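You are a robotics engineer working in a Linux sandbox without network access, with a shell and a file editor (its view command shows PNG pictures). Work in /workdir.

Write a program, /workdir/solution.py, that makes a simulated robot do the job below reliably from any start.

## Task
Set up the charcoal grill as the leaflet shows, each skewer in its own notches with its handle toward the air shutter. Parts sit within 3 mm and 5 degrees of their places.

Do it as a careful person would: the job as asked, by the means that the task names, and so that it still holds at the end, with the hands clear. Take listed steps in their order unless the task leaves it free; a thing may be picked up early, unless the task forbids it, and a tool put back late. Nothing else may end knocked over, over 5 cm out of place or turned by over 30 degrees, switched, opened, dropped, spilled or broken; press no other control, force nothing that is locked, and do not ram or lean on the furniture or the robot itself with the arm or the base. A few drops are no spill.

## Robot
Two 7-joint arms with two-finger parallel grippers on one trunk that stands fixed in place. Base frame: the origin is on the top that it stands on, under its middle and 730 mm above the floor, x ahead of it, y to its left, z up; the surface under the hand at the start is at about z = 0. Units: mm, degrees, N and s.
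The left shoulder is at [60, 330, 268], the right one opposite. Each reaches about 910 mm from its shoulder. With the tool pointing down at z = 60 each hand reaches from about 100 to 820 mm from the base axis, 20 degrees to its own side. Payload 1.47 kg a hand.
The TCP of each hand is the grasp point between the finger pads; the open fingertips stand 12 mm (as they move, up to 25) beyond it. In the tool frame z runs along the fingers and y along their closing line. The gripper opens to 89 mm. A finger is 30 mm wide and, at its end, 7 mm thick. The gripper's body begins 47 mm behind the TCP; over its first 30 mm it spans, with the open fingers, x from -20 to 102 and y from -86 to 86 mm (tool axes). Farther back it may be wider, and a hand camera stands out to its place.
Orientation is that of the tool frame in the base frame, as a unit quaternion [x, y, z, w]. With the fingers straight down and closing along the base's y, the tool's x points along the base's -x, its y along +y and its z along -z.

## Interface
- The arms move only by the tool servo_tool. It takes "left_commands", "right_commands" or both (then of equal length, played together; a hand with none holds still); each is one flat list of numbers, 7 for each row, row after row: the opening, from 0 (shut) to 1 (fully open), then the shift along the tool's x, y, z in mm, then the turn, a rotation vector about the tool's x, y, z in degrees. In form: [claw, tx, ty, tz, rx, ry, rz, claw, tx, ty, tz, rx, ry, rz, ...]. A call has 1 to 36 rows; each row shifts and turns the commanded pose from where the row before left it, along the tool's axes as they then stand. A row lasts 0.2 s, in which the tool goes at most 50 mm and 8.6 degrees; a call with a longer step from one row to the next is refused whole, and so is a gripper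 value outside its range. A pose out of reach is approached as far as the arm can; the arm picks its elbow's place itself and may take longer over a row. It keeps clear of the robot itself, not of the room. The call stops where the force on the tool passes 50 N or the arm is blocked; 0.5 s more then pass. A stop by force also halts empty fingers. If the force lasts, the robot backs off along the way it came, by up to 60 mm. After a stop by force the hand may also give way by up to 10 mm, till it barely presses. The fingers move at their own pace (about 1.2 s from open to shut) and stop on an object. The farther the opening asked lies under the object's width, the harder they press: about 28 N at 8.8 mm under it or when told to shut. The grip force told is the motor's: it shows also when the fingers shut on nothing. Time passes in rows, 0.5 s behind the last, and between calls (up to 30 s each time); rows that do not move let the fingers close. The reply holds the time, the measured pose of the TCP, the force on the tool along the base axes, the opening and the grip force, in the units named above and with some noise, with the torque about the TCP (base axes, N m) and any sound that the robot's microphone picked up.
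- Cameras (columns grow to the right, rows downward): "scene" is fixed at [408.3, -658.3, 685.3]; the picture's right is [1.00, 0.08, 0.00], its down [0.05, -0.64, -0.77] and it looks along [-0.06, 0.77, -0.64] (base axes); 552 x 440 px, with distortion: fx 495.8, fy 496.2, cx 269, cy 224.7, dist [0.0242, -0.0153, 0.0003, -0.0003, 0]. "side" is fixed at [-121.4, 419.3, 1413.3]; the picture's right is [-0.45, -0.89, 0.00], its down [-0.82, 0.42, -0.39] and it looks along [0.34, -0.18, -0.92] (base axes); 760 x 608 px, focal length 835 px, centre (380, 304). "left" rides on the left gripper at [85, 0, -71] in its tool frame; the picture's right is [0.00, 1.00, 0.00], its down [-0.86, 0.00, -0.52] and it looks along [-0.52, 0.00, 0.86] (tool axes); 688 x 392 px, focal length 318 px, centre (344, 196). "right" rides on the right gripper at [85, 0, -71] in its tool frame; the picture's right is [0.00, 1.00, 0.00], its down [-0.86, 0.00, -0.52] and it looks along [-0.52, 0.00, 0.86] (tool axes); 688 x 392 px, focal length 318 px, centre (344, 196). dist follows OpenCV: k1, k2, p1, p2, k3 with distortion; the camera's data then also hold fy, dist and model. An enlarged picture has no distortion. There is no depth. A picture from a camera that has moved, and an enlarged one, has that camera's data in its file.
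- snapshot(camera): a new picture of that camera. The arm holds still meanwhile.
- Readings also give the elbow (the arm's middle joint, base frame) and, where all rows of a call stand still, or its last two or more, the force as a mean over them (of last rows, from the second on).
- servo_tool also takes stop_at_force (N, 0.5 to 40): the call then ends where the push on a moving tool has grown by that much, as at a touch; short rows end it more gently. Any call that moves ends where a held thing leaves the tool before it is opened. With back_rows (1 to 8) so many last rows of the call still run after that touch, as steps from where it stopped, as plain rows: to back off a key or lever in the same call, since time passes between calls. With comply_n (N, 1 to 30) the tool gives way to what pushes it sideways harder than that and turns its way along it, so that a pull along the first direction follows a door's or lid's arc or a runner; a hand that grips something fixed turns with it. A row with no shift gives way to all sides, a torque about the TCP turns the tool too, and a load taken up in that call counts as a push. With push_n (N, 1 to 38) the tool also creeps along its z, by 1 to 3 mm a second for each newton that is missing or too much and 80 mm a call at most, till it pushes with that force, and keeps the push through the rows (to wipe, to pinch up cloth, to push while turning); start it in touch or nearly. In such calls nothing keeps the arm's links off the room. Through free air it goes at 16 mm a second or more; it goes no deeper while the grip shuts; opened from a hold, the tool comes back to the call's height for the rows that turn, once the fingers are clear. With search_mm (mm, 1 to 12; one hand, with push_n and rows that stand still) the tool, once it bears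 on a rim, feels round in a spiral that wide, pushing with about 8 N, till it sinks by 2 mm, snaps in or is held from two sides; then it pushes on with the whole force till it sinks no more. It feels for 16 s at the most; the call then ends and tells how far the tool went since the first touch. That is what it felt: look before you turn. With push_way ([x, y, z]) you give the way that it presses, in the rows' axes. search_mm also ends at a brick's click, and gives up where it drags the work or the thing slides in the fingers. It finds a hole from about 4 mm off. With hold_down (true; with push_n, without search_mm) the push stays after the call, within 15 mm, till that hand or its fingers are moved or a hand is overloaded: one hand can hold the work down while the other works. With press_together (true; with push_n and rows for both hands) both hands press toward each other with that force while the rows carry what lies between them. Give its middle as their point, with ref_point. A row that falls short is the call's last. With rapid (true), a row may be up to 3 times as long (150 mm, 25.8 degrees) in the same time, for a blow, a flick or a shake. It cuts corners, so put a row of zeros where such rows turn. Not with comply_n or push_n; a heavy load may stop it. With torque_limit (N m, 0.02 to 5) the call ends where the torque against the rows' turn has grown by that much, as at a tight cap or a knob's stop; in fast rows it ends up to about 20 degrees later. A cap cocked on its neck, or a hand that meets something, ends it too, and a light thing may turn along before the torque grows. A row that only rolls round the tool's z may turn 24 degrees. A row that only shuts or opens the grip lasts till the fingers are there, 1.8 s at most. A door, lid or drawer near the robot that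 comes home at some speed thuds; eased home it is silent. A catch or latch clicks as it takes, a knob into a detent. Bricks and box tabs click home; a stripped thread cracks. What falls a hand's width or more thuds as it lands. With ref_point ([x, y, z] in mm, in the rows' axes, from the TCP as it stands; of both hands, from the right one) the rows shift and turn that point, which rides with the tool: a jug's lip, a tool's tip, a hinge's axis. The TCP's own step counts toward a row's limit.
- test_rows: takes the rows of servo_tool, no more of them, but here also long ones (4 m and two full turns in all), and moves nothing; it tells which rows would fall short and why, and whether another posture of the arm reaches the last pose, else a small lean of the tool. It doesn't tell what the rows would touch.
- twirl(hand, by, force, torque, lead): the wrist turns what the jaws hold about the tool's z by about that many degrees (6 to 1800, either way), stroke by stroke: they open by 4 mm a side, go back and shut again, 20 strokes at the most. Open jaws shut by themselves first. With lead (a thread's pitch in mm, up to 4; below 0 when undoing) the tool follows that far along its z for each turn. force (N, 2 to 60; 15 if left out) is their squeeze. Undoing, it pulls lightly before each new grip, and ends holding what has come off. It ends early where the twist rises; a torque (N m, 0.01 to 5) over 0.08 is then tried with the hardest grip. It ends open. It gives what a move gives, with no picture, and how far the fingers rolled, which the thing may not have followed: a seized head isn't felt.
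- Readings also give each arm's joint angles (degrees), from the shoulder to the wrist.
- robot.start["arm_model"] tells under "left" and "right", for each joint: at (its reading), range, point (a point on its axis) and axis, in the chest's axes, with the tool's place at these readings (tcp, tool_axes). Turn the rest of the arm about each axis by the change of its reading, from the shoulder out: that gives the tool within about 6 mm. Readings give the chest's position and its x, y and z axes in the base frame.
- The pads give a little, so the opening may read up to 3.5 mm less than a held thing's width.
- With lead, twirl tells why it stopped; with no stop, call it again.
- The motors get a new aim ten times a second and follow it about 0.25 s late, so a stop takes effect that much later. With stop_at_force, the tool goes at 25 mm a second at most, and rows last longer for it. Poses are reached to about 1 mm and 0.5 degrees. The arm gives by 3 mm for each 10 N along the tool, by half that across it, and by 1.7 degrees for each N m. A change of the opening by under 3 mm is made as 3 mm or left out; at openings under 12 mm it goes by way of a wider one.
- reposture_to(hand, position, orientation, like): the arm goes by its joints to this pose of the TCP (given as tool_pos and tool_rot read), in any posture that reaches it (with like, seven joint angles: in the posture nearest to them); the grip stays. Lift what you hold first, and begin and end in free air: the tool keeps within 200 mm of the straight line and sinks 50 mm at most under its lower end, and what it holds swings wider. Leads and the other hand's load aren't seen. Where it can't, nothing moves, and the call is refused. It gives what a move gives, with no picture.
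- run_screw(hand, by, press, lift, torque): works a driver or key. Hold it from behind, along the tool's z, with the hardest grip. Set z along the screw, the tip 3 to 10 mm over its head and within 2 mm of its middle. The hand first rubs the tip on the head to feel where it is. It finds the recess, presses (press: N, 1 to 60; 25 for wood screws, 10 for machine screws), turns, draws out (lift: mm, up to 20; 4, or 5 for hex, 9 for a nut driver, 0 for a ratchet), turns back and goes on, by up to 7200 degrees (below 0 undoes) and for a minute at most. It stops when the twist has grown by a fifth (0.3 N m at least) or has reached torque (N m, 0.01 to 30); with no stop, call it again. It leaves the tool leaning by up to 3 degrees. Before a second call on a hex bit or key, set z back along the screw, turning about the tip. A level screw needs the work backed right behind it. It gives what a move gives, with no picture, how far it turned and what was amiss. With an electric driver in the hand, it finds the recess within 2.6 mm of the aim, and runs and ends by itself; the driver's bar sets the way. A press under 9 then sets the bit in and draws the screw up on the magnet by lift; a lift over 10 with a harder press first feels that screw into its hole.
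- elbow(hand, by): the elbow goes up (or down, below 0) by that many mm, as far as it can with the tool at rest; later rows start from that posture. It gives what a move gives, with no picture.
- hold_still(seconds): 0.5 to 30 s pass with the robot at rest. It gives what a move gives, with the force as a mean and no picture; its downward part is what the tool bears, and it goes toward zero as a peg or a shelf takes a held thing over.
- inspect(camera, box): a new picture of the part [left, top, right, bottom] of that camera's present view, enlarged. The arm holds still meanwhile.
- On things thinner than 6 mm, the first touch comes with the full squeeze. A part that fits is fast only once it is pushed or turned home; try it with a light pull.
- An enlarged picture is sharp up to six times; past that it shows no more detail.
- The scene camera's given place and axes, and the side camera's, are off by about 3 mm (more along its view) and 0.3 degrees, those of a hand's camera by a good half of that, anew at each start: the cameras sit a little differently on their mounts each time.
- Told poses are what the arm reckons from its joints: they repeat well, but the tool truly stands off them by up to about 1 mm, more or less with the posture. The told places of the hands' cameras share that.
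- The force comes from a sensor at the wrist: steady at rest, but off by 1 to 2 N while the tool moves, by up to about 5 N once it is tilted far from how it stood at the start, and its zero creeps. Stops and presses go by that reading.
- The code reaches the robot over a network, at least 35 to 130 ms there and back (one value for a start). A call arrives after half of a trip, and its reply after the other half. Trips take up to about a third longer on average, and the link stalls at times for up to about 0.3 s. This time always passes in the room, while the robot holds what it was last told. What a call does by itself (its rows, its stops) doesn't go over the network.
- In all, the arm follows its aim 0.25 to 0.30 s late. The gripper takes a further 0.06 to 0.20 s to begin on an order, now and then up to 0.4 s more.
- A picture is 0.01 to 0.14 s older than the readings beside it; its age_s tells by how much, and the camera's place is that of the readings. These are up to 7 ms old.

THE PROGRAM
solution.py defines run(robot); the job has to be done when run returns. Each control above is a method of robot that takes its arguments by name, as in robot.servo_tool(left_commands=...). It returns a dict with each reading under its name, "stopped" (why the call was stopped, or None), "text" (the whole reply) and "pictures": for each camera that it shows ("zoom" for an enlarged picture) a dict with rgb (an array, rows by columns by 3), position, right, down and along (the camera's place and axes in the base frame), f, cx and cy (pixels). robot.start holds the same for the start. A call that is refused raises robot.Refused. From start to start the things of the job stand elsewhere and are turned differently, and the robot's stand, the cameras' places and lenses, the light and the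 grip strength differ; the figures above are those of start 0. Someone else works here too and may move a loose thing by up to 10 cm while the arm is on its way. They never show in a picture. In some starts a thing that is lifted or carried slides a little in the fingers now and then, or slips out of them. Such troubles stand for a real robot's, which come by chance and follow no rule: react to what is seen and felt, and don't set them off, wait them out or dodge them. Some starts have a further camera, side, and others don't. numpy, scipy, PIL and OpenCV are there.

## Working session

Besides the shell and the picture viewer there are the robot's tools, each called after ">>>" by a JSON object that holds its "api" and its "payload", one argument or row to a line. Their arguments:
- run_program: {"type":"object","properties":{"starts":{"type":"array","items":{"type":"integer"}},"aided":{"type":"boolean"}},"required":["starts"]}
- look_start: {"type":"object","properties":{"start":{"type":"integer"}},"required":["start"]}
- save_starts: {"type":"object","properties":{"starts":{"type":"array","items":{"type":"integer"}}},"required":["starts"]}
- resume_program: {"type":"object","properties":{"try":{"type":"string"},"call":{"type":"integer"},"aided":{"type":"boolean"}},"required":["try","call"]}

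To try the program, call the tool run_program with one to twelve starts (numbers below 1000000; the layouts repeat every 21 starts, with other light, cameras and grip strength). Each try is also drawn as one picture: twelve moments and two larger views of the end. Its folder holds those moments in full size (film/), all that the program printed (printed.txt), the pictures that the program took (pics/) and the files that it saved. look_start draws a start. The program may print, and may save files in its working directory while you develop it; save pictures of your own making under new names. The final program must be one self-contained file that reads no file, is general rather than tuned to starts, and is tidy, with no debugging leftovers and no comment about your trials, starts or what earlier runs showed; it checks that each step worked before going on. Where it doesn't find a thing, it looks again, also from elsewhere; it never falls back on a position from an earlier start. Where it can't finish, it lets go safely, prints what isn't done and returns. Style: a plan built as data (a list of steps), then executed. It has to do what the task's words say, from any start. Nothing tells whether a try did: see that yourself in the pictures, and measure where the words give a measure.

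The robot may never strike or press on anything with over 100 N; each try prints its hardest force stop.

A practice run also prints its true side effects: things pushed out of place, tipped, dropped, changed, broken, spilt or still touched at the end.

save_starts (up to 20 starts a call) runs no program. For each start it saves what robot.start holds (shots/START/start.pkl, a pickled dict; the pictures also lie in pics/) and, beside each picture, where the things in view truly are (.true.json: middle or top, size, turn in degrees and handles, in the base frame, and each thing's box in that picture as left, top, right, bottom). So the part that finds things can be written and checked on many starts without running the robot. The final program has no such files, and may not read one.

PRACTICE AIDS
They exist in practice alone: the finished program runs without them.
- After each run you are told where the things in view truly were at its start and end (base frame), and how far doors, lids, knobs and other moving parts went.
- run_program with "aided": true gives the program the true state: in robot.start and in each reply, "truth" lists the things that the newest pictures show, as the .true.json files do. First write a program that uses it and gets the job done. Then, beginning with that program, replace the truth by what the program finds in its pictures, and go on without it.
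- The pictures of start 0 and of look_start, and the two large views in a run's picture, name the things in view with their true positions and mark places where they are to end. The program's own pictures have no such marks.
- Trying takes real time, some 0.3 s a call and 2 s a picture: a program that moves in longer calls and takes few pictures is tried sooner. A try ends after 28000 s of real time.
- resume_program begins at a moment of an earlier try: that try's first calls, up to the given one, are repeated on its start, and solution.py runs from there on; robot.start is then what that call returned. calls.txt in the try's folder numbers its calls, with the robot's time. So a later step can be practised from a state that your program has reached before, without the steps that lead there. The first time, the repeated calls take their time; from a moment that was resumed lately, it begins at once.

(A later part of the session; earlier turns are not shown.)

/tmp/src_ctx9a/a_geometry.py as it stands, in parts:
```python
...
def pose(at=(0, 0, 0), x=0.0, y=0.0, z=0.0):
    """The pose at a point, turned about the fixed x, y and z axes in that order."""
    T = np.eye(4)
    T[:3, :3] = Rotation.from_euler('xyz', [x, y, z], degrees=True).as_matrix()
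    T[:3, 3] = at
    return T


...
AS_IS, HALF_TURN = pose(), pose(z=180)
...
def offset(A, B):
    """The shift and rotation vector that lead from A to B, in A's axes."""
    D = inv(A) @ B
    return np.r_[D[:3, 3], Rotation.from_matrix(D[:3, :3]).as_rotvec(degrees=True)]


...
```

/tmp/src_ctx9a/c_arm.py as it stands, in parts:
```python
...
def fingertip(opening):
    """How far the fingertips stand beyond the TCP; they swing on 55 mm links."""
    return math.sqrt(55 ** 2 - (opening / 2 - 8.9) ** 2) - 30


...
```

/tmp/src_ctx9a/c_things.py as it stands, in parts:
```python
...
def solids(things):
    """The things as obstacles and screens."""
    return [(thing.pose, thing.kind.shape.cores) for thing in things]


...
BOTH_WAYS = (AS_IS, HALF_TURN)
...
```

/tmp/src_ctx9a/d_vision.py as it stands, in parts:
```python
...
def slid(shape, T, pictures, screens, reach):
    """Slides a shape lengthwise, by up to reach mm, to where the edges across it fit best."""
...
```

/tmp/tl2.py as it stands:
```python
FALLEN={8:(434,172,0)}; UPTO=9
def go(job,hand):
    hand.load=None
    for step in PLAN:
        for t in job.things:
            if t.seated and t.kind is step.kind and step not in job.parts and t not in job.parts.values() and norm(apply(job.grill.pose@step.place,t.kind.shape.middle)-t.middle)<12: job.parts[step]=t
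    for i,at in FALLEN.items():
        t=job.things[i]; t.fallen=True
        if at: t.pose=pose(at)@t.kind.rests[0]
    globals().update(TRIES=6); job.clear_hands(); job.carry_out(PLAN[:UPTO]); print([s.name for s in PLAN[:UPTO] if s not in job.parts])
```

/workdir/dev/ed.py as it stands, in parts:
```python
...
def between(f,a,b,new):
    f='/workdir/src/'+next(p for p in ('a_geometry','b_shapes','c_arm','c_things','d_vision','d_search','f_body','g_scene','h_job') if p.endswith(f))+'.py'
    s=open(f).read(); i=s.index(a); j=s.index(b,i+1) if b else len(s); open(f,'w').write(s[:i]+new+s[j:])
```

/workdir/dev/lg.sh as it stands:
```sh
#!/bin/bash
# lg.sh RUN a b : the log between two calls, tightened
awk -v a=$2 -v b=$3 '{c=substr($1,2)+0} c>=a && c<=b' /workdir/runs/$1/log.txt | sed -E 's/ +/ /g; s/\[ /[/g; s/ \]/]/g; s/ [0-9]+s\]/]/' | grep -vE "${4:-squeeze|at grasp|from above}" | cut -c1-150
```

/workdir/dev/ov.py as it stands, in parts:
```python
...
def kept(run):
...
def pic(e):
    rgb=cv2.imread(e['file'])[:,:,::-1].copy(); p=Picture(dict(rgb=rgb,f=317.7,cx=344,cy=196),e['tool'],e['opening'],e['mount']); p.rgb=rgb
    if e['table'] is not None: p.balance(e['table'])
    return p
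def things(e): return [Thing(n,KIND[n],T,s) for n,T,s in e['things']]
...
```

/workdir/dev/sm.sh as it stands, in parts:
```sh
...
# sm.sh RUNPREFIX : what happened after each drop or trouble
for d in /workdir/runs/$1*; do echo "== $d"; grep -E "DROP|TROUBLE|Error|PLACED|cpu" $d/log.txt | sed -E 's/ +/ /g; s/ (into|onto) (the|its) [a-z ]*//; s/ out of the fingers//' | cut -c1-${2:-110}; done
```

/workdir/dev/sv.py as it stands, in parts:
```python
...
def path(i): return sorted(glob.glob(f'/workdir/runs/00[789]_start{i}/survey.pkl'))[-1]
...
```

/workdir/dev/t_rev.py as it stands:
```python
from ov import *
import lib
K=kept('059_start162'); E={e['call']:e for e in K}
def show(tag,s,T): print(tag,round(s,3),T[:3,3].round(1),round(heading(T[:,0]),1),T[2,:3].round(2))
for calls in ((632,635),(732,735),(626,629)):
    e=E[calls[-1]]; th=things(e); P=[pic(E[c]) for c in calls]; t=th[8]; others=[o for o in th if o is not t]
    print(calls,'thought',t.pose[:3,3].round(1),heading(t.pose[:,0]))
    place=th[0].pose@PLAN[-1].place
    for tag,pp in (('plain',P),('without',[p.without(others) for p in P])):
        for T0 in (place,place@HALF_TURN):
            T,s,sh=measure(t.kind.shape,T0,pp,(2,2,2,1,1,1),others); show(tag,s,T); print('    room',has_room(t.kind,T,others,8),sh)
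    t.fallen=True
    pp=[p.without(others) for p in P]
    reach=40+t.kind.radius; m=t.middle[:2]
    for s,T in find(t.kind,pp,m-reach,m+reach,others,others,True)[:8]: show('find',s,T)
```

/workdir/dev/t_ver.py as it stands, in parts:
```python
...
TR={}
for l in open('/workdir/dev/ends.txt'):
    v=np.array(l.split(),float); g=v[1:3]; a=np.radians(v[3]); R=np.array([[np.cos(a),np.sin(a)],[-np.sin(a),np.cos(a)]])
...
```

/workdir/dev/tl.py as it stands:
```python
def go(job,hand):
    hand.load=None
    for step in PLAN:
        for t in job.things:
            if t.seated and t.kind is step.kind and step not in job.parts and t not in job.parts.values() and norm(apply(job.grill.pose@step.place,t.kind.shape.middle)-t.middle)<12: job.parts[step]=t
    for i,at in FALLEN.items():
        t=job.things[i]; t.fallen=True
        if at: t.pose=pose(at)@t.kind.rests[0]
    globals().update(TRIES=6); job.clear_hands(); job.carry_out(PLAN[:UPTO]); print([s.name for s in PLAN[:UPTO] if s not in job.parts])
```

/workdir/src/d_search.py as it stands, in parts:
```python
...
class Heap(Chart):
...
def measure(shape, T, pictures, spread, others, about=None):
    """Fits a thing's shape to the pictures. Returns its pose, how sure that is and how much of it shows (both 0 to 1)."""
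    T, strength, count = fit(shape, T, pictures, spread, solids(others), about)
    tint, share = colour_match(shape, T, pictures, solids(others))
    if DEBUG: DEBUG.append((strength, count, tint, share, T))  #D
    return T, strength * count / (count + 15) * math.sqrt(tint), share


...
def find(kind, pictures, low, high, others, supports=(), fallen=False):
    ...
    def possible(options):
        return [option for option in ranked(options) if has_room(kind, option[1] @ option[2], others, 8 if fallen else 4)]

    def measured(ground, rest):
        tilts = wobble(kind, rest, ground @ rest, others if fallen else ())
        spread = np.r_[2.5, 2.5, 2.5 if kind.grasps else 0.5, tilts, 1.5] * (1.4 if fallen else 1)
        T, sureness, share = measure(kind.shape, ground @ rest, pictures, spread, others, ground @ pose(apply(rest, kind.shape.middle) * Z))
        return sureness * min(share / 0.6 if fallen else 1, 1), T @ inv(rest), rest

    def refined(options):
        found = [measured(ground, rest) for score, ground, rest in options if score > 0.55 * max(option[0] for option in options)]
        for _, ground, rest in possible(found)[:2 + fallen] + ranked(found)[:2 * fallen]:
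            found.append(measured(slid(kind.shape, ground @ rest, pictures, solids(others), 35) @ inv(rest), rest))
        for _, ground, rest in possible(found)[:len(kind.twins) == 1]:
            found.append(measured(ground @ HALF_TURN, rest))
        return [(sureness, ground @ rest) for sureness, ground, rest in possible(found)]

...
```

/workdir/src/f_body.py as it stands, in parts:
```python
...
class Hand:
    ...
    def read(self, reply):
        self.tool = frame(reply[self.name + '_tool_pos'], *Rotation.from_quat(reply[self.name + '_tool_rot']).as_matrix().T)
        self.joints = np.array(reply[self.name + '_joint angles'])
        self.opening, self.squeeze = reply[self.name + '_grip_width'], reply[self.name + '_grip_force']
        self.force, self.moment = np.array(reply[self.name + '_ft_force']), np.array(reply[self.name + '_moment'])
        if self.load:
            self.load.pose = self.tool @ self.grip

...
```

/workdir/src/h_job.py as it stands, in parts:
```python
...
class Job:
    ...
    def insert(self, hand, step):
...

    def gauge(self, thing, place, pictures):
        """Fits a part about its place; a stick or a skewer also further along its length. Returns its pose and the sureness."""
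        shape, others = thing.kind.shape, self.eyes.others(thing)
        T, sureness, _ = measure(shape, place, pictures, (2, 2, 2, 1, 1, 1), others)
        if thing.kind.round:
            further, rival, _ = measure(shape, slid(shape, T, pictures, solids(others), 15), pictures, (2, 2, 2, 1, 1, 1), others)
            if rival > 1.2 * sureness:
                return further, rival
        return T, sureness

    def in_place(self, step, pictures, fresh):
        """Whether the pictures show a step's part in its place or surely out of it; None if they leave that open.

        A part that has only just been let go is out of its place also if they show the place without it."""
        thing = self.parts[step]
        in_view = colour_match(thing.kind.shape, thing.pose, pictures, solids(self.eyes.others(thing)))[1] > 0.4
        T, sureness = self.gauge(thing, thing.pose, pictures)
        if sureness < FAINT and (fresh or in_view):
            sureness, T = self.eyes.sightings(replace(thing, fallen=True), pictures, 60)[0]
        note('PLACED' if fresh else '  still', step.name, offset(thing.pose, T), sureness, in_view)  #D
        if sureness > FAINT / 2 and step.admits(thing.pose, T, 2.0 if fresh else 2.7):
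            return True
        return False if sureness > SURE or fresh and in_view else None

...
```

```bash
cd /workdir && cat > /tmp/e2.py <<'E'
import sys; sys.path.insert(0,'/workdir/dev'); from ed import *
sub('search',"""        for _, ground, rest in possible(found)[:len(kind.twins) == 1]:
            found.append(measured(ground @ HALF_TURN, rest))
""","""        for _ in range(2 * (len(kind.twins) == 1)):
            found += [measured(ground @ turn, rest) for _, ground, rest in possible(found)[:1] for turn in BOTH_WAYS]
""")
between('job',"    def gauge(","    def in_place(",'''    def gauge(self, thing, place, pictures):
        """Fits a part about its place; a stick or a skewer also further along its length, and a skewer the other way round.

        Returns its pose and the sureness."""
        kind, others = thing.kind, self.eyes.others(thing)

        def fitted(T):
            return measure(kind.shape, T, pictures, (2, 2, 2, 1, 1, 1), others)[:2]

        T, sureness = fitted(place)
        starts = [slid(kind.shape, T, pictures, solids(others), 15)] + [T @ HALF_TURN] * (len(kind.twins) == 1) if kind.round else []
        return max([(T, sureness), *(rival for rival in map(fitted, starts) if rival[1] > 1.2 * sureness)], key=lambda option: option[1])

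''')
E
python3 /tmp/e2.py; sed -n '/def gauge/,/def verify/p' src/h_job.py; dev/py dev/t_rev.py | grep -A3 -E "^without 0.1|^\(" | grep -E "find|^\("; for s in 160 161 163; do echo == $s; grep -E "PLACED|TROUBLE|dropped|choose|lowered|felt" runs/059_start$s/log.txt | sed -E 's/ +/ /g; s/ (into|onto) (the|its) [a-z ]*//' | cut -c1-130 | awk -v s=$s 's==160 || /skewer/'; done
```

```text
    def gauge(self, thing, place, pictures):
        """Fits a part about its place; a stick or a skewer also further along its length, and a skewer the other way round.

        Returns its pose and the sureness."""
        kind, others = thing.kind, self.eyes.others(thing)

        def fitted(T):
            return measure(kind.shape, T, pictures, (2, 2, 2, 1, 1, 1), others)[:2]

        T, sureness = fitted(place)
        starts = [slid(kind.shape, T, pictures, solids(others), 15)] + [T @ HALF_TURN] * (len(kind.twins) == 1) if kind.round else []
        return max([(T, sureness), *(rival for rival in map(fitted, starts) if rival[1] > 1.2 * sureness)], key=lambda option: option[1])

    def in_place(self, step, pictures, fresh):
        """Whether the pictures show a step's part in its place or surely out of it; None if they leave that open.

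        A part that has only just been let go is out of its place also if they show the place without it."""
        thing = self.parts[step]
        in_view = colour_match(thing.kind.shape, thing.pose, pictures, solids(self.eyes.others(thing)))[1] > 0.4
        T, sureness = self.gauge(thing, thing.pose, pictures)
        if sureness < FAINT and (fresh or in_view):
            sureness, T = self.eyes.sightings(replace(thing, fallen=True), pictures, 60)[0]
        note('PLACED' if fresh else '  still', step.name, offset(thing.pose, T), sureness, in_view)  #D
        if sureness > FAINT / 2 and step.admits(thing.pose, T, 2.0 if fresh else 2.7):
            return True
        return False if sureness > SURE or fresh and in_view else None

    def verify(self, step, fresh):
(632, 635) thought [259.1 200.7  13. ] 0.0
find 0.302 [257.8 192.7 129.1] 173.5 [ 0. -0.  1.]
find 0.3 [257.8 193.  128.9] 173.4 [ 0. -0.  1.]
(732, 735) thought [258.4 194.5 130. ] 173.28156418149237
(626, 629) thought [259.1 200.7  13. ] 0.0
find 0.295 [257.6 192.5 128.8] 173.3 [-0.  0.  1.]
find 0.277 [257.8 192.5 129.8] 173.4 [-0.    0.01  1.  ]
== 160
[82 165s] choose air shutter left 28 0 cost 23.4 pick [ 0.4 10. ] put [0.8 0.8]
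[139 273s] choose air shutter right 0 0 cost 0.8 pick [0.2 0.1] put [0.8 0.8]
[170 320s] lowered [-0.76 0.29 20.85 -0.44 0.2 0.01] [-0.3 0. 0.6] [-0.03 -0.03 0.05]
[172 323s] lowered [ 0.49 0.25 20.77 -0.08 0.14 -0.09] [-0.4 0.3 1.3] [ 0.07 -0.03 0.03]
[174 326s] lowered [ 1.63 0.62 20.89 0.29 0.23 -0.13] [-0.4 0.7 1. ] [0.05 0.02 0. ]
[176 329s] lowered [ 1.33 0.91 21.16 -0. -0.48 0.52] [-0.2 0.5 0.9] [ 0.06 -0.01 0.03]
[178 332s] lowered [-0.91 -0.02 20.87 -0.08 0.25 -0.13] [0.1 0.7 0.8] [ 0.04 -0.05 0.03]
[180 334s] lowered [-1.72 0.15 21.18 0.04 -0.37 -0.14] [-0.6 0.3 0.5] [ 0.04 -0.01 0.03]
[182 337s] lowered [-2.33 0.82 20.88 0.28 0.08 -0.2 ] [-0.3 -0.3 0.4] [-0.05 -0.04 0.05]
[184 339s] lowered [-2.11 0.8 20.76 -0.08 0.16 0.27] [0.3 0.5 0.2] [-0.01 -0.05 0.04]
[186 342s] lowered [-0.72 -0.6 20.88 -0.19 0.11 -0.2 ] [-0.2 0.1 1.3] [ 0.07 -0.02 0.01]
[188 345s] lowered [ 1.04 0.7 20.76 -0.08 0.14 -0.09] [-0.2 0.8 0.8] [-0.07 -0.02 0.04]
[222 409s] lowered [-0.15 -0.94 -1.64 0.28 -0.18 -0.04] [-0.6 0.4 -1.3] [-0.04 -0.03 0.05]
[224 415s] TROUBLE the air shutter does not go in
[259 481s] choose air shutter right 1 0 cost 3.7 pick [2. 1.5] put [2.2 2.2]
[287 529s] lowered [ 0.21 0.85 21. 0.2 -0.48 -0.01] [-0.5 0.3 0.1] [ 0.01 -0.01 0.06]
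[289 531s] lowered [ 1.31 0.87 20.38 -0.03 0.25 0.15] [-0.2 0.3 0.8] [0.01 0. 0.06]
[291 534s] lowered [ 1.52 0.13 20.6 0.02 0.2 0.04] [-0.3 0.2 0.3] [ 0. -0.04 0.05]
[293 537s] lowered [ 0.35 0.53 20.79 -0.15 -0.1 0.2 ] [-0.7 0.3 0.6] [0.02 0. 0.06]
[295 539s] lowered [-0.38 0.3 20.49 -0.15 -0.1 -0.32] [-0.4 0.6 0.4] [ 0.04 -0.01 0.05]
[297 542s] lowered [-1.9 0.21 20.81 0.22 -0.07 0.3 ] [-0.6 0.1 0.3] [-0.01 0. 0.06]
[299 545s] lowered [-2.89 0.52 20.4 0.12 0.14 -0.06] [-0.7 0.2 0.3] [-0.01 0.02 0.07]
[301 548s] lowered [-2.33 0.7 20.48 -0.24 0.21 -0.21] [-0.6 0.7 0.7] [-0.04 0.02 0.04]
[303 551s] lowered [-0.74 0.3 20.51 0.13 0.29 0.25] [-0.4 0.4 1.3] [0. 0.01 0.08]
[305 554s] lowered [ 1.88 -0.01 20.8 -0.15 -0.15 -0.16] [-0.5 0.7 1.7] [ 0.09 -0.03 0.06]
[331 605s] TROUBLE the air shutter slipped out of the fingers
[392 747s] choose air shutter left 0 0 cost inf pick [11.9 11.8] put [0.8 0.8]
[441 838s] choose air shutter right 0 0 cost 0.9 pick [0.2 0.1] put [0.8 0.8]
[468 886s] lowered [ 0.18 0.22 -1.87 0.19 -0.1 0.1 ] [-0.5 0.9 -1.9] [-0.11 0.01 0.11]
[479 900s] PLACED air shutter[ 0.17 -4.25 -0.28 -1.17 0.1 -0.55] 0.28 True
[492 924s] choose grate left 7 0 cost 0.4 pick [ 0. inf] put [0.2 0. ]
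[524 978s] lowered [-0.72 -0.35 0.26 -0.24 0.35 -0.02] [ 0.3 0.4 -4.9] [-0.05 -0.02 0.01]
[534 994s] PLACED grate[-0.81 -1.14 -0.51 -0.16 -0.1 -0.11] 0.21 True
[540 1002s] choose charcoal stick right 6 0 cost 1.0 pick [0. 0.] put [1. 0.8]
[579 1066s] lowered [ 1.26 0.55 -2.74 0.4 0.12 0.01] [ 0.2 -0.1 -0.7] [0.02 0.03 0.04]
[595 1096s] PLACED first charcoal stick[ 0.84 -0.99 -0.02 0.16 -0.06 -0.24] 0.28 True
[603 1110s] choose charcoal stick left 0 0 cost 0.7 pick [0.2 0.2] put [0.4 0.4]
[636 1159s] lowered [ 0.16 -0.05 -1.02 0.02 0.05 0. ] [0.5 0.2 0.8] [-0.03 0.06 -0.01]
[646 1175s] PLACED second charcoal stick[ 1.04 -0.23 1.11 0.01 0.07 -0.07] 0.35 True
[653 1187s] choose rail left 0 0 cost 3.2 pick [3.2 inf] put [0. 0.]
[682 1232s] lowered [-0.21 -0.54 2.13 0.27 0.19 0.13] [ 0. 0.5 -1.2] [0.03 0.08 0.03]
[691 1243s] PLACED back rail[-2.82 -1.13 5.5 -0.04 2.38 0.17] 0.24 True
[697 1252s] PLACED back rail[-3.27 -1.2 5.87 -0.02 2.42 0.09] 0.3 True
[711 1280s] PLACED back rail[-3.34 -1.19 5.75 -0.03 2.4 0.08] 0.3 True
[725 1306s] dropped in? [ 2.5 -0.23 2.94 0.1 -0.87 -0.66] 0.22
[732 1315s] PLACED back rail[ 3.26 0.75 4.88 0.06 -2.3 0.18] 0.29 True
[738 1325s] PLACED back rail[ 3.37 0.94 4.85 -0.11 -2.27 0.18] 0.29 True
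[753 1351s] PLACED back rail[ 3.51 0.87 4.84 -0.06 -2.38 0.13] 0.3 True
[766 1374s] dropped in? [ 3.21 1.14 5.5 0.03 -2.42 0.15] 0.32
[773 1383s] choose rail left 5 0 cost 0.0 pick [0. 0.] put [0. 0.]
[797 1422s] lowered [ 0.33 -0.37 4.56 -0.08 -0.34 0.06] [ 1. 0.2 -2. ] [-0.02 0.15 0.01]
[798 1423s] lowered [ 0.28 -0.32 4.56 0.01 -0.1 0.06] [ 1. 0.2 -2.1] [-0.02 0.17 0.02]
[799 1433s] felt [-5.38 -0.04 -0.93 0.33 1.42 -0.1 ] [ 0.7 0.3 -1.4] [-0.15 0.16 -0.03]
[809 1446s] PLACED back rail[ 0.06 -0.14 -1.02 0.11 -0.2 -0.09] 0.31 True
[816 1458s] choose rail left 7 0 cost 2.0 pick [1.3 inf] put [0.2 0.2]
[836 1489s] TROUBLE the rail has slid in the fingers
[853 1515s] choose rail right 2 0 cost 0.9 pick [1. 0.2] put [0.5 0.7]
[883 1571s] lowered [-0.19 0.12 0.55 0.06 -0.18 0.04] [ 0.4 0. -2.7] [0.02 0.03 0.01]
[900 1602s] PLACED front rail[ 0.46 0.62 -0.96 -0.22 0.28 0.06] 0.3 True
[907 1613s] choose chicken skewer left 2 0 cost 1.2 pick [0.2 0.4] put [0.9 inf]
[939 1661s] lowered [ 0.44 -0.42 -1.3 -0.27 0.32 -0.23] [0.7 0.5 1.3] [-0.05 0.12 0.03]
[948 1672s] PLACED chicken skewer[ 0.69 -0.26 -0.08 0.05 0.15 -0.17] 0.38 True
[960 1691s] choose pepper skewer left 2 0 cost 1.0 pick [0.2 0.3] put [0.8 1.9]
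[997 1752s] lowered [ 0.18 -0.1 -0.5 0.19 0.14 -0.03] [1.1 0.1 3.4] [ 0.03 -0.06 -0.01]
[1006 1764s] PLACED pepper skewer[ 0.55 -0.14 0.54 0.07 -0.02 -0.08] 0.36 True
[1020 1790s] choose meatball skewer left 5 0 cost 0.0 pick [0. 0.] put [0. 0.]
[1095 1896s] lowered [-0.02 -0.27 -0.62 0.02 0.22 -0.05] [ 0.5 -0.1 0.7] [0.01 0.1 0. ]
[1104 1909s] PLACED meatball skewer[ 0.41 -2.4 -0.61 0.13 -0.02 0.01] 0.4 True
[1110 1916s] PLACED meatball skewer[ 0.33 -2.13 -0.91 0.01 0.05 0.02] 0.37 True
[1125 1943s] PLACED meatball skewer[ 0.35 -2.13 -0.93 -0.03 0.04 0.03] 0.37 True
[1139 1997s] dropped in? [ 0.45 -1.53 -0.26 0.1 0.05 0.06] 0.36
[1146 2007s] PLACED meatball skewer[-0.02 -1.98 -0.33 -0.19 0.07 0.13] 0.39 True
== 161
[426 724s] choose chicken skewer left 2 0 cost 3.0 pick [2.1 2.1] put [0.8 inf]
[472 797s] PLACED chicken skewer[ 0.93 -2.85 -0.6 0.36 -0.06 0.2 ] 0.28 True
[479 808s] PLACED chicken skewer[ 0.84 -2.88 -0.09 0.32 0.06 -0.05] 0.28 True
[494 836s] PLACED chicken skewer[ 0.98 -3.17 0.15 0.18 0.13 -0.02] 0.3 True
[514 868s] choose chicken skewer left 2 0 cost 1.0 pick [0.2 inf] put [ 0.8 19.7]
[550 918s] PLACED chicken skewer[ 0.12 -0.86 -0.45 0.1 0.08 -0.47] 0.35 True
[564 944s] choose pepper skewer left 2 0 cost 1.1 pick [0.1 0.1] put [0.8 1.9]
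[611 1017s] PLACED pepper skewer[ 0.83 -0.82 -0.14 0.1 0.08 -0.2 ] 0.39 True
[617 1047s] choose meatball skewer left 0 0 cost 0.0 pick [0. 0.2] put [0. 0.]
[685 1139s] PLACED meatball skewer[ 0.46 -0.55 -0.72 -0.03 0.06 -0.08] 0.33 True
== 163
[419 774s] choose chicken skewer right 24 0 cost 29.4 pick [ inf 12.6] put [0. 0.]
[451 837s] choose chicken skewer left 0 0 cost 0.0 pick [0. 0.] put [0. 0.]
[462 864s] TROUBLE the chicken skewer has been moved
[475 890s] choose chicken skewer right 2 0 cost 1.4 pick [1.6 0.6] put [1.2 0.2]
[512 952s] PLACED chicken skewer[ 0.28 1.2 -0.89 0.21 0.08 0.07] 0.3 True
[519 962s] choose pepper skewer right 0 0 cost 0.0 pick [inf 0.] put [0. 0.]
[554 1020s] PLACED pepper skewer[-0.58 -2.29 -1.09 -0.07 0.05 0.07] 0.37 True
[561 1032s] PLACED pepper skewer[-0.69 -2.14 -0.42 0.46 -0.12 0.1 ] 0.37 True
[572 1054s] PLACED pepper skewer[-0.37 -2.22 -1.23 0.18 -0.01 0.03] 0.35 True
[588 1108s] choose pepper skewer left 0 0 cost 0.0 pick [0. 0.] put [0. 0.]
[634 1186s] PLACED pepper skewer[ 0.41 -2.4 -1.42 -0.13 0.04 -0.31] 0.36 True
[640 1195s] PLACED pepper skewer[ 0.34 -2.01 -0.78 0.22 -0.17 -0.29] 0.37 True
[650 1214s] PLACED pepper skewer[ 0.49 -2.11 -1.21 0.32 -0.04 -0.24] 0.36 True
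[666 1270s] PLACED pepper skewer[ 0.28 -1.85 0.04 0.27 -0.15 -0.39] 0.35 True
[673 1303s] choose meatball skewer right 72 0 cost 21.2 pick [inf 11.] put [0. 0.]
[748 1424s] choose meatball skewer right 0 0 cost 0.0 pick [0. 0.] put [0. 0.]
[822 1536s] PLACED meatball skewer[-0.62 -0.93 -1.3 0.13 -0.04 0.17] 0.39 True
```

```bash
cd /workdir && cat > dev/t_bias.py <<'E'
import glob,re,numpy as np,collections
ends={int(l.split()[0]):np.array(l.split(),float) for l in open('/workdir/dev/ends.txt') if l.strip()}
rows=collections.defaultdict(list)
for d in sorted(glob.glob('/workdir/runs/05[7-9]_*')+glob.glob('/workdir/runs/06*')):
    s=int(d.split('start')[1]); v=ends.get(s)
    try: L=open(d+'/log.txt').read()
    except: continue
    if v is None or s==162: continue
    g=v[1:3]; a=np.radians(v[3]); R=np.array([[np.cos(a),np.sin(a)],[-np.sin(a),np.cos(a)]])
    for i,(n,x0,py) in enumerate((('chicken',-65,-.5),('pepper',0,-.5),('meatball',65,-.3))):
        m=re.findall(r'PLACED '+n+r'.*?\[(.*?)\]',L); o=np.array(m[-1].split(),float); first=np.array(m[0].split(),float)
        q=R@(v[4:].reshape(-1,3)[6+i,:2]-g)-(x0,-10)
        rows[n].append((s,q[1],o[1]+py,first[1]))
for n,r in rows.items():
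    r=np.array(r); d=r[:,2]-r[:,1]
    print(n,len(r),'truth mean %.2f sd %.2f'%(r[:,1].mean(),r[:,1].std()),'| measured mean %.2f sd %.2f'%(r[:,2].mean(),r[:,2].std()),'| meas-truth %.2f sd %.2f'%(d.mean(),d.std()),'| first offsets mean %.2f sd %.2f'%(r[:,3].mean(),r[:,3].std()))
E
dev/py dev/t_bias.py; cat > dev/t_shut.py <<'E'
import glob,re,numpy as np
for d in sorted(glob.glob('/workdir/runs/05[5-9]_*')+glob.glob('/workdir/runs/06*')):
    try: L=open(d+'/log.txt').read().splitlines()
    except: continue
    seq=[];name=None;out=[]
    for l in L:
        l=re.sub(r' +',' ',l)
        m=re.search(r'\] choose (.*?) (left|right) (\d+)',l)
        if m: name=m.group(1); h=m.group(2)[0]+m.group(3)
        if name!='air shutter': continue
        m=re.search(r'\] leant \[.*?\] \[(.*?)\]',l)
        if m: out.append('|'+h)
        m=re.search(r'\] lowered \[(.*?)\]',l)
        if m: out.append('%.0f'%float(m.group(1).split()[2]))
    if len(out)>2: print(d[14:],*out)
E
dev/py dev/t_shut.py; dev/lg.sh 059_start160 139 225 "squeeze|lowered|drawn"
```

```text
chicken 31 truth mean -0.11 sd 1.02 | measured mean -0.15 sd 0.69 | meas-truth -0.04 sd 0.69 | first offsets mean 0.40 sd 0.97
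pepper 31 truth mean -0.08 sd 0.83 | measured mean -0.58 sd 1.02 | meas-truth -0.50 sd 0.79 | first offsets mean -0.08 sd 1.08
meatball 31 truth mean 0.00 sd 0.77 | measured mean -0.70 sd 0.83 | meas-truth -0.70 sd 0.95 | first offsets mean -0.47 sd 0.94
055_start118 |r0 18 -2
055_start119 |r0 16 -1
055_start124 |l0 16 8 5 -1
056_start126 |l0 19 -1
056_start130 |l1 15 -2
056_start139 |r1 22 22 20 16 10 9 7 6 6 4 |r1 22 23 23 23 23 22 23 23 22 23 |r0 -1
057_start141 |l0 19 9 9 8 8 6 6 4 2
057_start145 |l0 17 17 17 17 15 15 5 0
058_start151 |l1 18 5 -1
058_start154 |r0 17 -2
059_start160 |r0 21 21 21 21 21 21 21 21 21 21 |r0 -2 |r1 21 20 21 21 20 21 20 20 21 21 |r0 -2
059_start163 |l1 -2 |l1 -2
059_start168 |l4 20 13 8 4 -1
[139] seen air shutter [462.8 -131.6 1.4] 119.8 up [-0. 0.95 0.3] 0.5
[139] choose air shutter right 0 0 cost 0.8 pick [0.2 0.1] put [0.8 0.8]
[143] from above [-0.15 -0.26 0.26 0.04 0.05 0.14]
[147] before grasp [-0.27 0.27 -0.36 -0.11 -0.07 0.16] 0.21
[152] at grasp [-0.17 0.53 0.8 -0.25 -0.1 0.25] [-0.4 0.6 0.3]
[158] in hand [0.18 0.03 0.05] [-0.16 0.55 -0.11] 0.11 0 [-0.7 0.5 -1.2]
[163] in hand [0.21 0.1 0.01] [-0.16 0.55 -0.11] 0.1 0 [-0.3 0.5 -1.]
[163] grill [-0.38 0.71 -0.02 -0.02 -0. -0.08] 0.14
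[166] in hand [0.23 0.16 0.01] [-0.16 0.55 -0.11] 0.11 0 [-0.3 0.4 -1.3]
[166] grill [-1.39 -0.06 0.44 -0.07 0.01 0.02] 0.19
[168] entry [0.46 0.76 0.02 0.15 -0.17 -0.08] [-0.3 0.5 -1.2] [-0.05 -0.03 0.05]
[169] leant [0.09 -0.63 -0.24 -0.44 0.16 -0.09] [-0.3 0.6 -1.3] [-0.05 -0.03 0.05]
[205] seen grill [267.9 247.1 -0.1] -84.3 up [0. 0. 1.] 0.31
[216] in hand [-1.81 -2.22 0.05] [-0.16 0.55 -0.11] 0.08 0 [-0.2 0.5 -1.4]
[216] grill [-0.39 -0.22 0.12 -0.04 -0. -0.1] 0.14
[219] in hand [0.07 -0.11 0.] [-1.97 -1.67 -0.06] 0.09 0 [-0.4 0.6 -1.4]
[219] grill [-0.67 0.2 0.35 -0.1 0.02 -0.06] 0.2
[220] entry [0.12 0.33 0.24 0.04 0.19 0.09] [-0.7 0.3 -1.4] [-0.05 0. 0.03]
[221] leant [-0.48 -0.21 -0.57 -0.22 -0.01 0.03] [-1.3 0.6 -1.5] [-0.02 0.12 0.02]
[224] TROUBLE the air shutter does not go in
```

```bash
cd /workdir && dev/lg.sh 059_start160 259 470 "squeeze|lowered|drawn|from above|seen" | head -40; dev/py dev/ov.py 059_start160 166 219 283 464
```

```text
[259] choose air shutter right 1 0 cost 3.7 pick [2. 1.5] put [2.2 2.2]
[266] before grasp [-0.1 0.21 -0.39 -0.11 0.08 0.01] 0.2
[268] at grasp [0.17 -0.05 0.57 -0.01 0.01 0.04] [0.3 -0.5 0.1]
[274] in hand [0.4 0.3 -0.] [0.13 0.48 0.01] 0.14 0 [0.2 -0.6 -1.4]
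[280] in hand [-0. -0.03 0.] [0.13 0.48 0.01] 0.22 0 [-0.3 0.4 -1.4]
[280] grill [-0.6 0.09 0.02 -0.01 -0. -0.05] 0.21
[283] in hand [0. -0.03 -0.] [0.13 0.48 0.01] 0.22 0 [-0.6 0.3 -1.6]
[283] grill [-0.95 0.45 0.14 -0.04 0.01 -0.07] 0.2
[285] entry [-0.47 -0.28 0.26 -0.11 0.11 -0.01] [-0.4 0.8 -1.5] [-0.06 0. 0.1]
[286] leant [0.81 0.79 -0.6 0.35 -0.48 -0.02] [-0.6 0.6 -1.8] [-0.05 0. 0.07]
[329] STOPPED reposture_to stopped (right hand): the held thing left the tool; the commanded pose is now the measured one
[331] TROUBLE the air shutter slipped out of the fingers
[366] drag [-49.65 -5.91 0.] left 15 0.0 16
[373] before grasp [0.17 0.05 0.3 -0.01 0.08 0.01] 0.28
[378] slid [25.51 -43.14 -2.22 -0.25 0.22 -0.09] [0.7 0.7 1.]
[392] choose air shutter left 0 0 cost inf pick [11.9 11.8] put [0.8 0.8]
[392] stage left 75 [421.89 -174. 1.4] 24.31
[399] before grasp [-0.05 0.55 -0.14 0.11 -0.12 0.29] 0.28
[404] at grasp [0.43 -0.09 -0.33 -0.1 0.27 -0.01] [0.5 0.1 0.6]
[410] in hand [-0.08 -0.02 0.06] [0.31 -0.53 0.26] 0.11 0 [0.2 0.1 -1.1]
[418] laid [-0.79 0.36 -0.16 -0.1 -0.26 -0.1]
[441] choose air shutter right 0 0 cost 0.9 pick [0.2 0.1] put [0.8 0.8]
[448] before grasp [-0.26 -0.02 -0.23 -0.26 -0.07 -0.13] 0.21
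[450] at grasp [0.15 0. -0.06 0.1 0.24 -0.09] [-0.7 1.1 -0.2]
[456] in hand [0.24 0.02 0.1] [0.13 -0.17 0.32] 0.13 0 [-0.7 1. -1.7]
[461] in hand [0.17 0.07 0.04] [0.13 -0.17 0.32] 0.23 0 [-0.5 0.8 -1.9]
[461] grill [-1.45 0.48 0.05 -0.01 -0.01 -0.17] 0.25
[464] in hand [0.17 0.07 0.05] [0.13 -0.17 0.32] 0.2 0 [-0.6 0.8 -1.9]
[464] grill [-0.56 -0.02 0.41 -0.08 0.01 0.13] 0.21
[466] entry [0.45 -0.21 -0.02 -0.06 0.03 -0.05] [-0.5 1. -1.9] [-0.11 0.03 0.12]
[467] leant [-0.98 -0.99 -0.27 -0.31 0.09 -0.09] [-1.8 1.3 -2.6] [-0.08 0.18 0.07]
```

View /workdir/v/a.png

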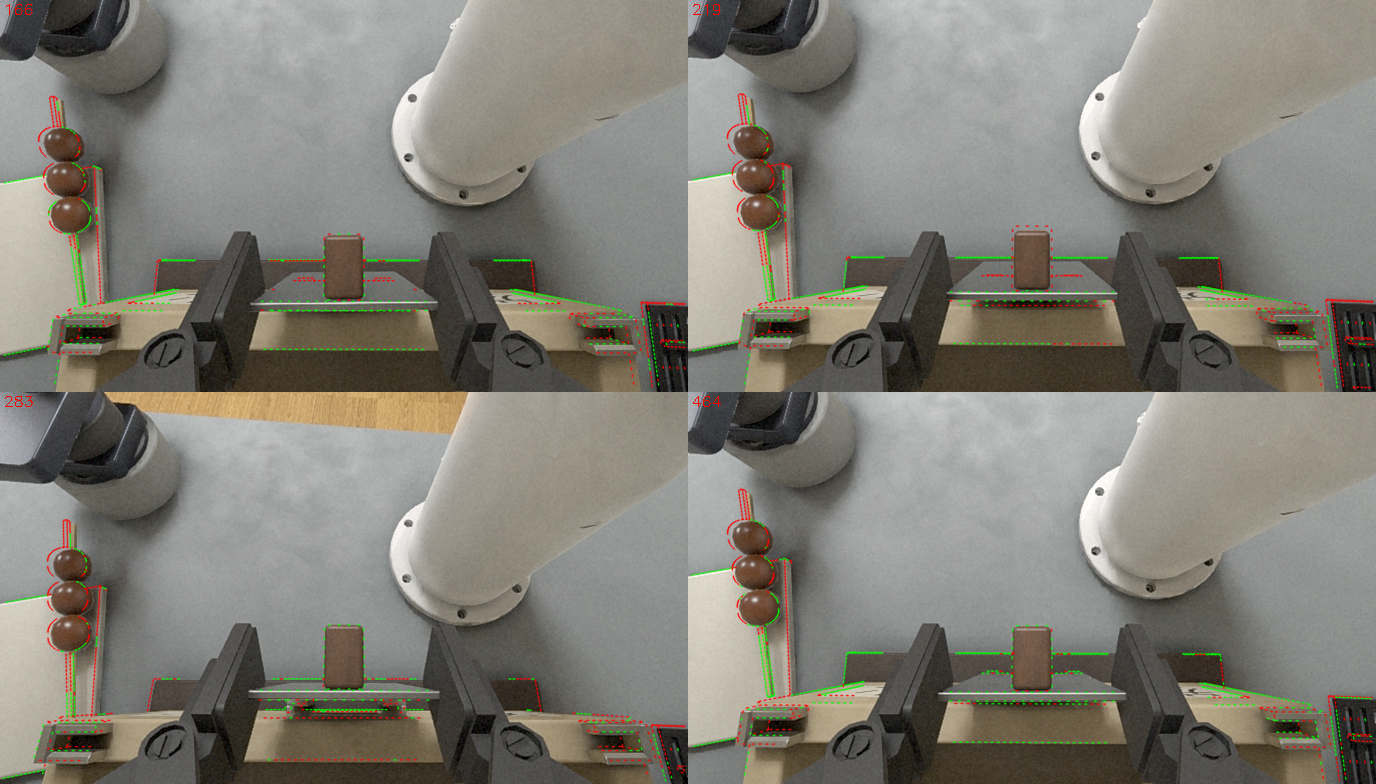

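```bash
cd /workdir && cat > dev/t_tilt.py <<'E'
from ov import *
from multiprocessing import Pool
def one(run):
    try: K=kept(run)
    except Exception: return ''
    out=[]
    for e in K:
        if e['load']!=13 or e['opening']<60: continue
        th=things(e); t=th[13]
        if t.pose[2,2]<0.95: continue
        p=pic(e); pads=e['tool']@pose((fingertip(64)-8)*Z); others=[o for o in th if o is not t]; r=[]
        for a in (-6,-4.5,-3,-1.5,0,1.5,3,4.5,6):
            T,s,sh=measure(t.kind.shape,pads@pose(y=a)@inv(pads)@t.pose,[p],(1.5,.3,1.5,.3,.5,.3),others,pads)
            r.append((s,offset(t.pose,T)))
        b=max(r,key=lambda x:x[0]); out.append(f"{e['call']}:{r[4][0]:.2f}>{b[0]:.2f} y{b[1][1]:.1f}")
    return run+' '+' | '.join(out)
if __name__=='__main__':
    runs=sorted(os.path.basename(d) for d in glob.glob('/workdir/runs/05[7-9]_*'))
    with Pool(6) as P:
        for l in P.imap(one,runs): print(l)
E
nproc; dev/py dev/t_tilt.py | cut -c1-250
```

```text
2
057_start140 152:0.26>0.29 y10.5 | 155:0.22>0.28 y10.6
057_start141 137:0.10>0.10 y-0.0 | 140:0.11>0.11 y-0.2
057_start142 89:0.27>0.27 y0.0 | 92:0.22>0.22 y0.1
057_start143 106:0.28>0.28 y-0.2 | 109:0.24>0.27 y10.8
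057_start144 152:0.18>0.18 y0.0 | 155:0.20>0.20 y0.1
057_start145 169:0.18>0.18 y-0.1 | 172:0.19>0.19 y0.3
057_start146 192:0.26>0.26 y0.3 | 195:0.24>0.24 y0.3
057_start157 102:0.26>0.26 y0.3 | 105:0.22>0.22 y-11.3
058_start147 114:0.24>0.29 y9.0 | 117:0.27>0.30 y9.8 | 221:0.12>0.31 y9.9 | 224:0.12>0.29 y10.3
058_start148 108:0.23>0.31 y9.1 | 111:0.22>0.31 y9.3
058_start149 150:0.23>0.23 y0.4 | 153:0.22>0.22 y0.2
058_start150 102:0.24>0.26 y10.8 | 105:0.21>0.28 y10.9
058_start151 99:0.16>0.19 y-2.5 | 102:0.15>0.18 y-2.2
058_start152 108:0.27>0.35 y-2.3 | 111:0.27>0.35 y-2.3
058_start153 160:0.21>0.22 y0.9 | 163:0.21>0.21 y0.1
058_start154 103:0.25>0.32 y9.7 | 106:0.25>0.32 y9.8
058_start155 154:0.24>0.31 y10.1 | 157:0.23>0.32 y10.3
058_start156 132:0.19>0.19 y-0.0 | 135:0.18>0.18 y0.1 | 162:0.20>0.20 y-0.3 | 165:0.18>0.18 y0.1
058_start158 154:0.14>0.14 y9.8 | 157:0.12>0.14 y10.1
058_start159 158:0.14>0.14 y-0.3 | 161:0.11>0.13 y1.5
059_start160 163:0.10>0.20 y-4.9 | 166:0.11>0.20 y-4.9 | 216:0.08>0.21 y6.7 | 219:0.09>0.24 y9.7 | 280:0.22>0.28 y-2.1 | 283:0.22>0.28 y-1.8 | 461:0.23>0.29 y10.7 | 464:0.20>0.28 y10.8
059_start161 150:0.25>0.25 y-0.0 | 153:0.21>0.21 y-0.0
059_start162 138:0.13>0.13 y-0.0 | 141:0.13>0.13 y0.3
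059_start163 114:0.37>0.37 y-1.3 | 117:0.36>0.36 y-0.8 | 143:0.35>0.35 y-0.4 | 146:0.33>0.33 y-0.5
059_start164 107:0.25>0.25 y-0.1 | 110:0.22>0.22 y0.3
059_start165 156:0.19>0.19 y0.2 | 159:0.17>0.20 y10.3
059_start166 167:0.18>0.18 y-0.3 | 170:0.19>0.19 y0.2
059_start167 188:0.18>0.18 y0.5 | 191:0.22>0.22 y0.4
059_start168 239:0.21>0.33 y7.1 | 242:0.17>0.27 y6.5
059_start169 110:0.25>0.25 y-0.2 | 113:0.22>0.22 y-0.0
059_start170 192:0.24>0.31 y-3.5 | 195:0.28>0.29 y9.7
059_start171 104:0.25>0.30 y10.3 | 107:0.22>0.30 y10.4
```

```bash
cd /workdir && cat dev/rs.sh dev/res.py dev/build.py; sed -n 160,171p runs/059_start160/calls.txt; sed -n 216,223p runs/059_start160/calls.txt
```

```text
#!/bin/bash
# rs.sh RUN CALL 'FALLEN dict' UPTO
(echo "FALLEN=$3; UPTO=$4"; cat /workdir/dev/tl.py) > /tmp/tl2.py; python3 /workdir/dev/res.py $1 $2 /tmp/tl2.py
"""res.py RUN CALL TAIL : dev solution that restores the state kept at CALL and runs go(job) of TAIL"""
import sys,pickle,base64,subprocess,re
run,call,tail=sys.argv[1],int(sys.argv[2]),sys.argv[3]
f=open(f'/workdir/runs/{run}/kept.pkl','rb'); K=[]
while True:
    try: K.append(pickle.load(f))
    except EOFError: break
e=[k for k in K if k['call']<=call][-1]; print('call',e['call'])
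st=pickle.load(open(f"/workdir/shots/{int(run.split('start')[1])%21}/start.pkl",'rb'))
e['arm_model']=st['arm_model']; e['cal']={k['hand']:(k['mount'],k['table']) for k in K if k['table'] is not None}
blob=base64.b64encode(pickle.dumps(e)).decode()
open('/tmp/tail.py','w').write(f'''
import base64
E=pickle.loads(base64.b64decode("{blob}"))
def _run(robot):
    class R:
        start={{**robot.hold_still(seconds=0.5),'arm_model':E['arm_model']}}
        def __getattr__(s,n): return getattr(robot,n)
    job=Job(R()); b=job.body; KIND={{n:k for n,k,*_ in SCENE}}; STATE['calls']=E['call']+1; STATE['base']=E['call']
    job.things+=[Thing(t[0],KIND[t[0]],*t[1:]) for t in E['things']]
    job.eyes.low,job.eyes.high=E.get('bounds',(np.array([20,-500]),np.array([730,790]))); b.keep_off=[LOW_AIR]; b.walls=surroundings(job.eyes.low[1]-10,job.eyes.high[1]+10,{717 if int(run.split("start")[1])%21 in (7,9) else 767})
    for h in b.hands:
        h.mount,h.table_colour=E['cal'][h.name]
        if h.name==E['hand'] and E['load'] is not None:
            h.load=job.things[E['load']]; h.grip=h.taken=inv(h.tool)@h.load.pose; h.asked=0
            h.grasp=min(h.load.kind.grasps,key=lambda g:norm(offset(inv(g.tool),h.grip)))
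    go(job,next(h for h in b.hands if h.name==E['hand']))
'''+open(tail).read())
subprocess.run(['python3','/workdir/dev/build.py','/tmp/tail.py'])
import sys,re
parts=['a_geometry','b_shapes','c_arm','c_things','d_vision','d_search','f_body','g_scene','h_job']
s=''.join(open(f'/workdir/src/{p}.py').read() for p in parts)
if 'final' in sys.argv:
    s=''.join(l for l in s.splitlines(True) if not l.rstrip().endswith('#D'))
else:
    s+=open('/workdir/dev/hooks.py').read()
    for a in sys.argv[1:]: s+='\n'+open(a).read()
compile(s,'solution.py','exec'); open('/workdir/solution.py','w').write(s); print(len(s.splitlines()),'lines')
160 307.1 s reposture_to
161 309.2 s reposture_to
162 310.5 s hold_still
163 310.5 s snapshot
164 314.8 s servo_tool
165 316.1 s hold_still
166 316.1 s snapshot
167 317.3 s servo_tool
168 318.1 s servo_tool
169 318.9 s servo_tool
170 320.4 s servo_tool
171 321.8 s servo_tool
216 396.9 s snapshot
217 401.2 s servo_tool
218 402.5 s hold_still
219 402.6 s snapshot
220 403.8 s servo_tool
221 404.6 s servo_tool
222 409.2 s servo_tool
223 411.8 s servo_tool
```

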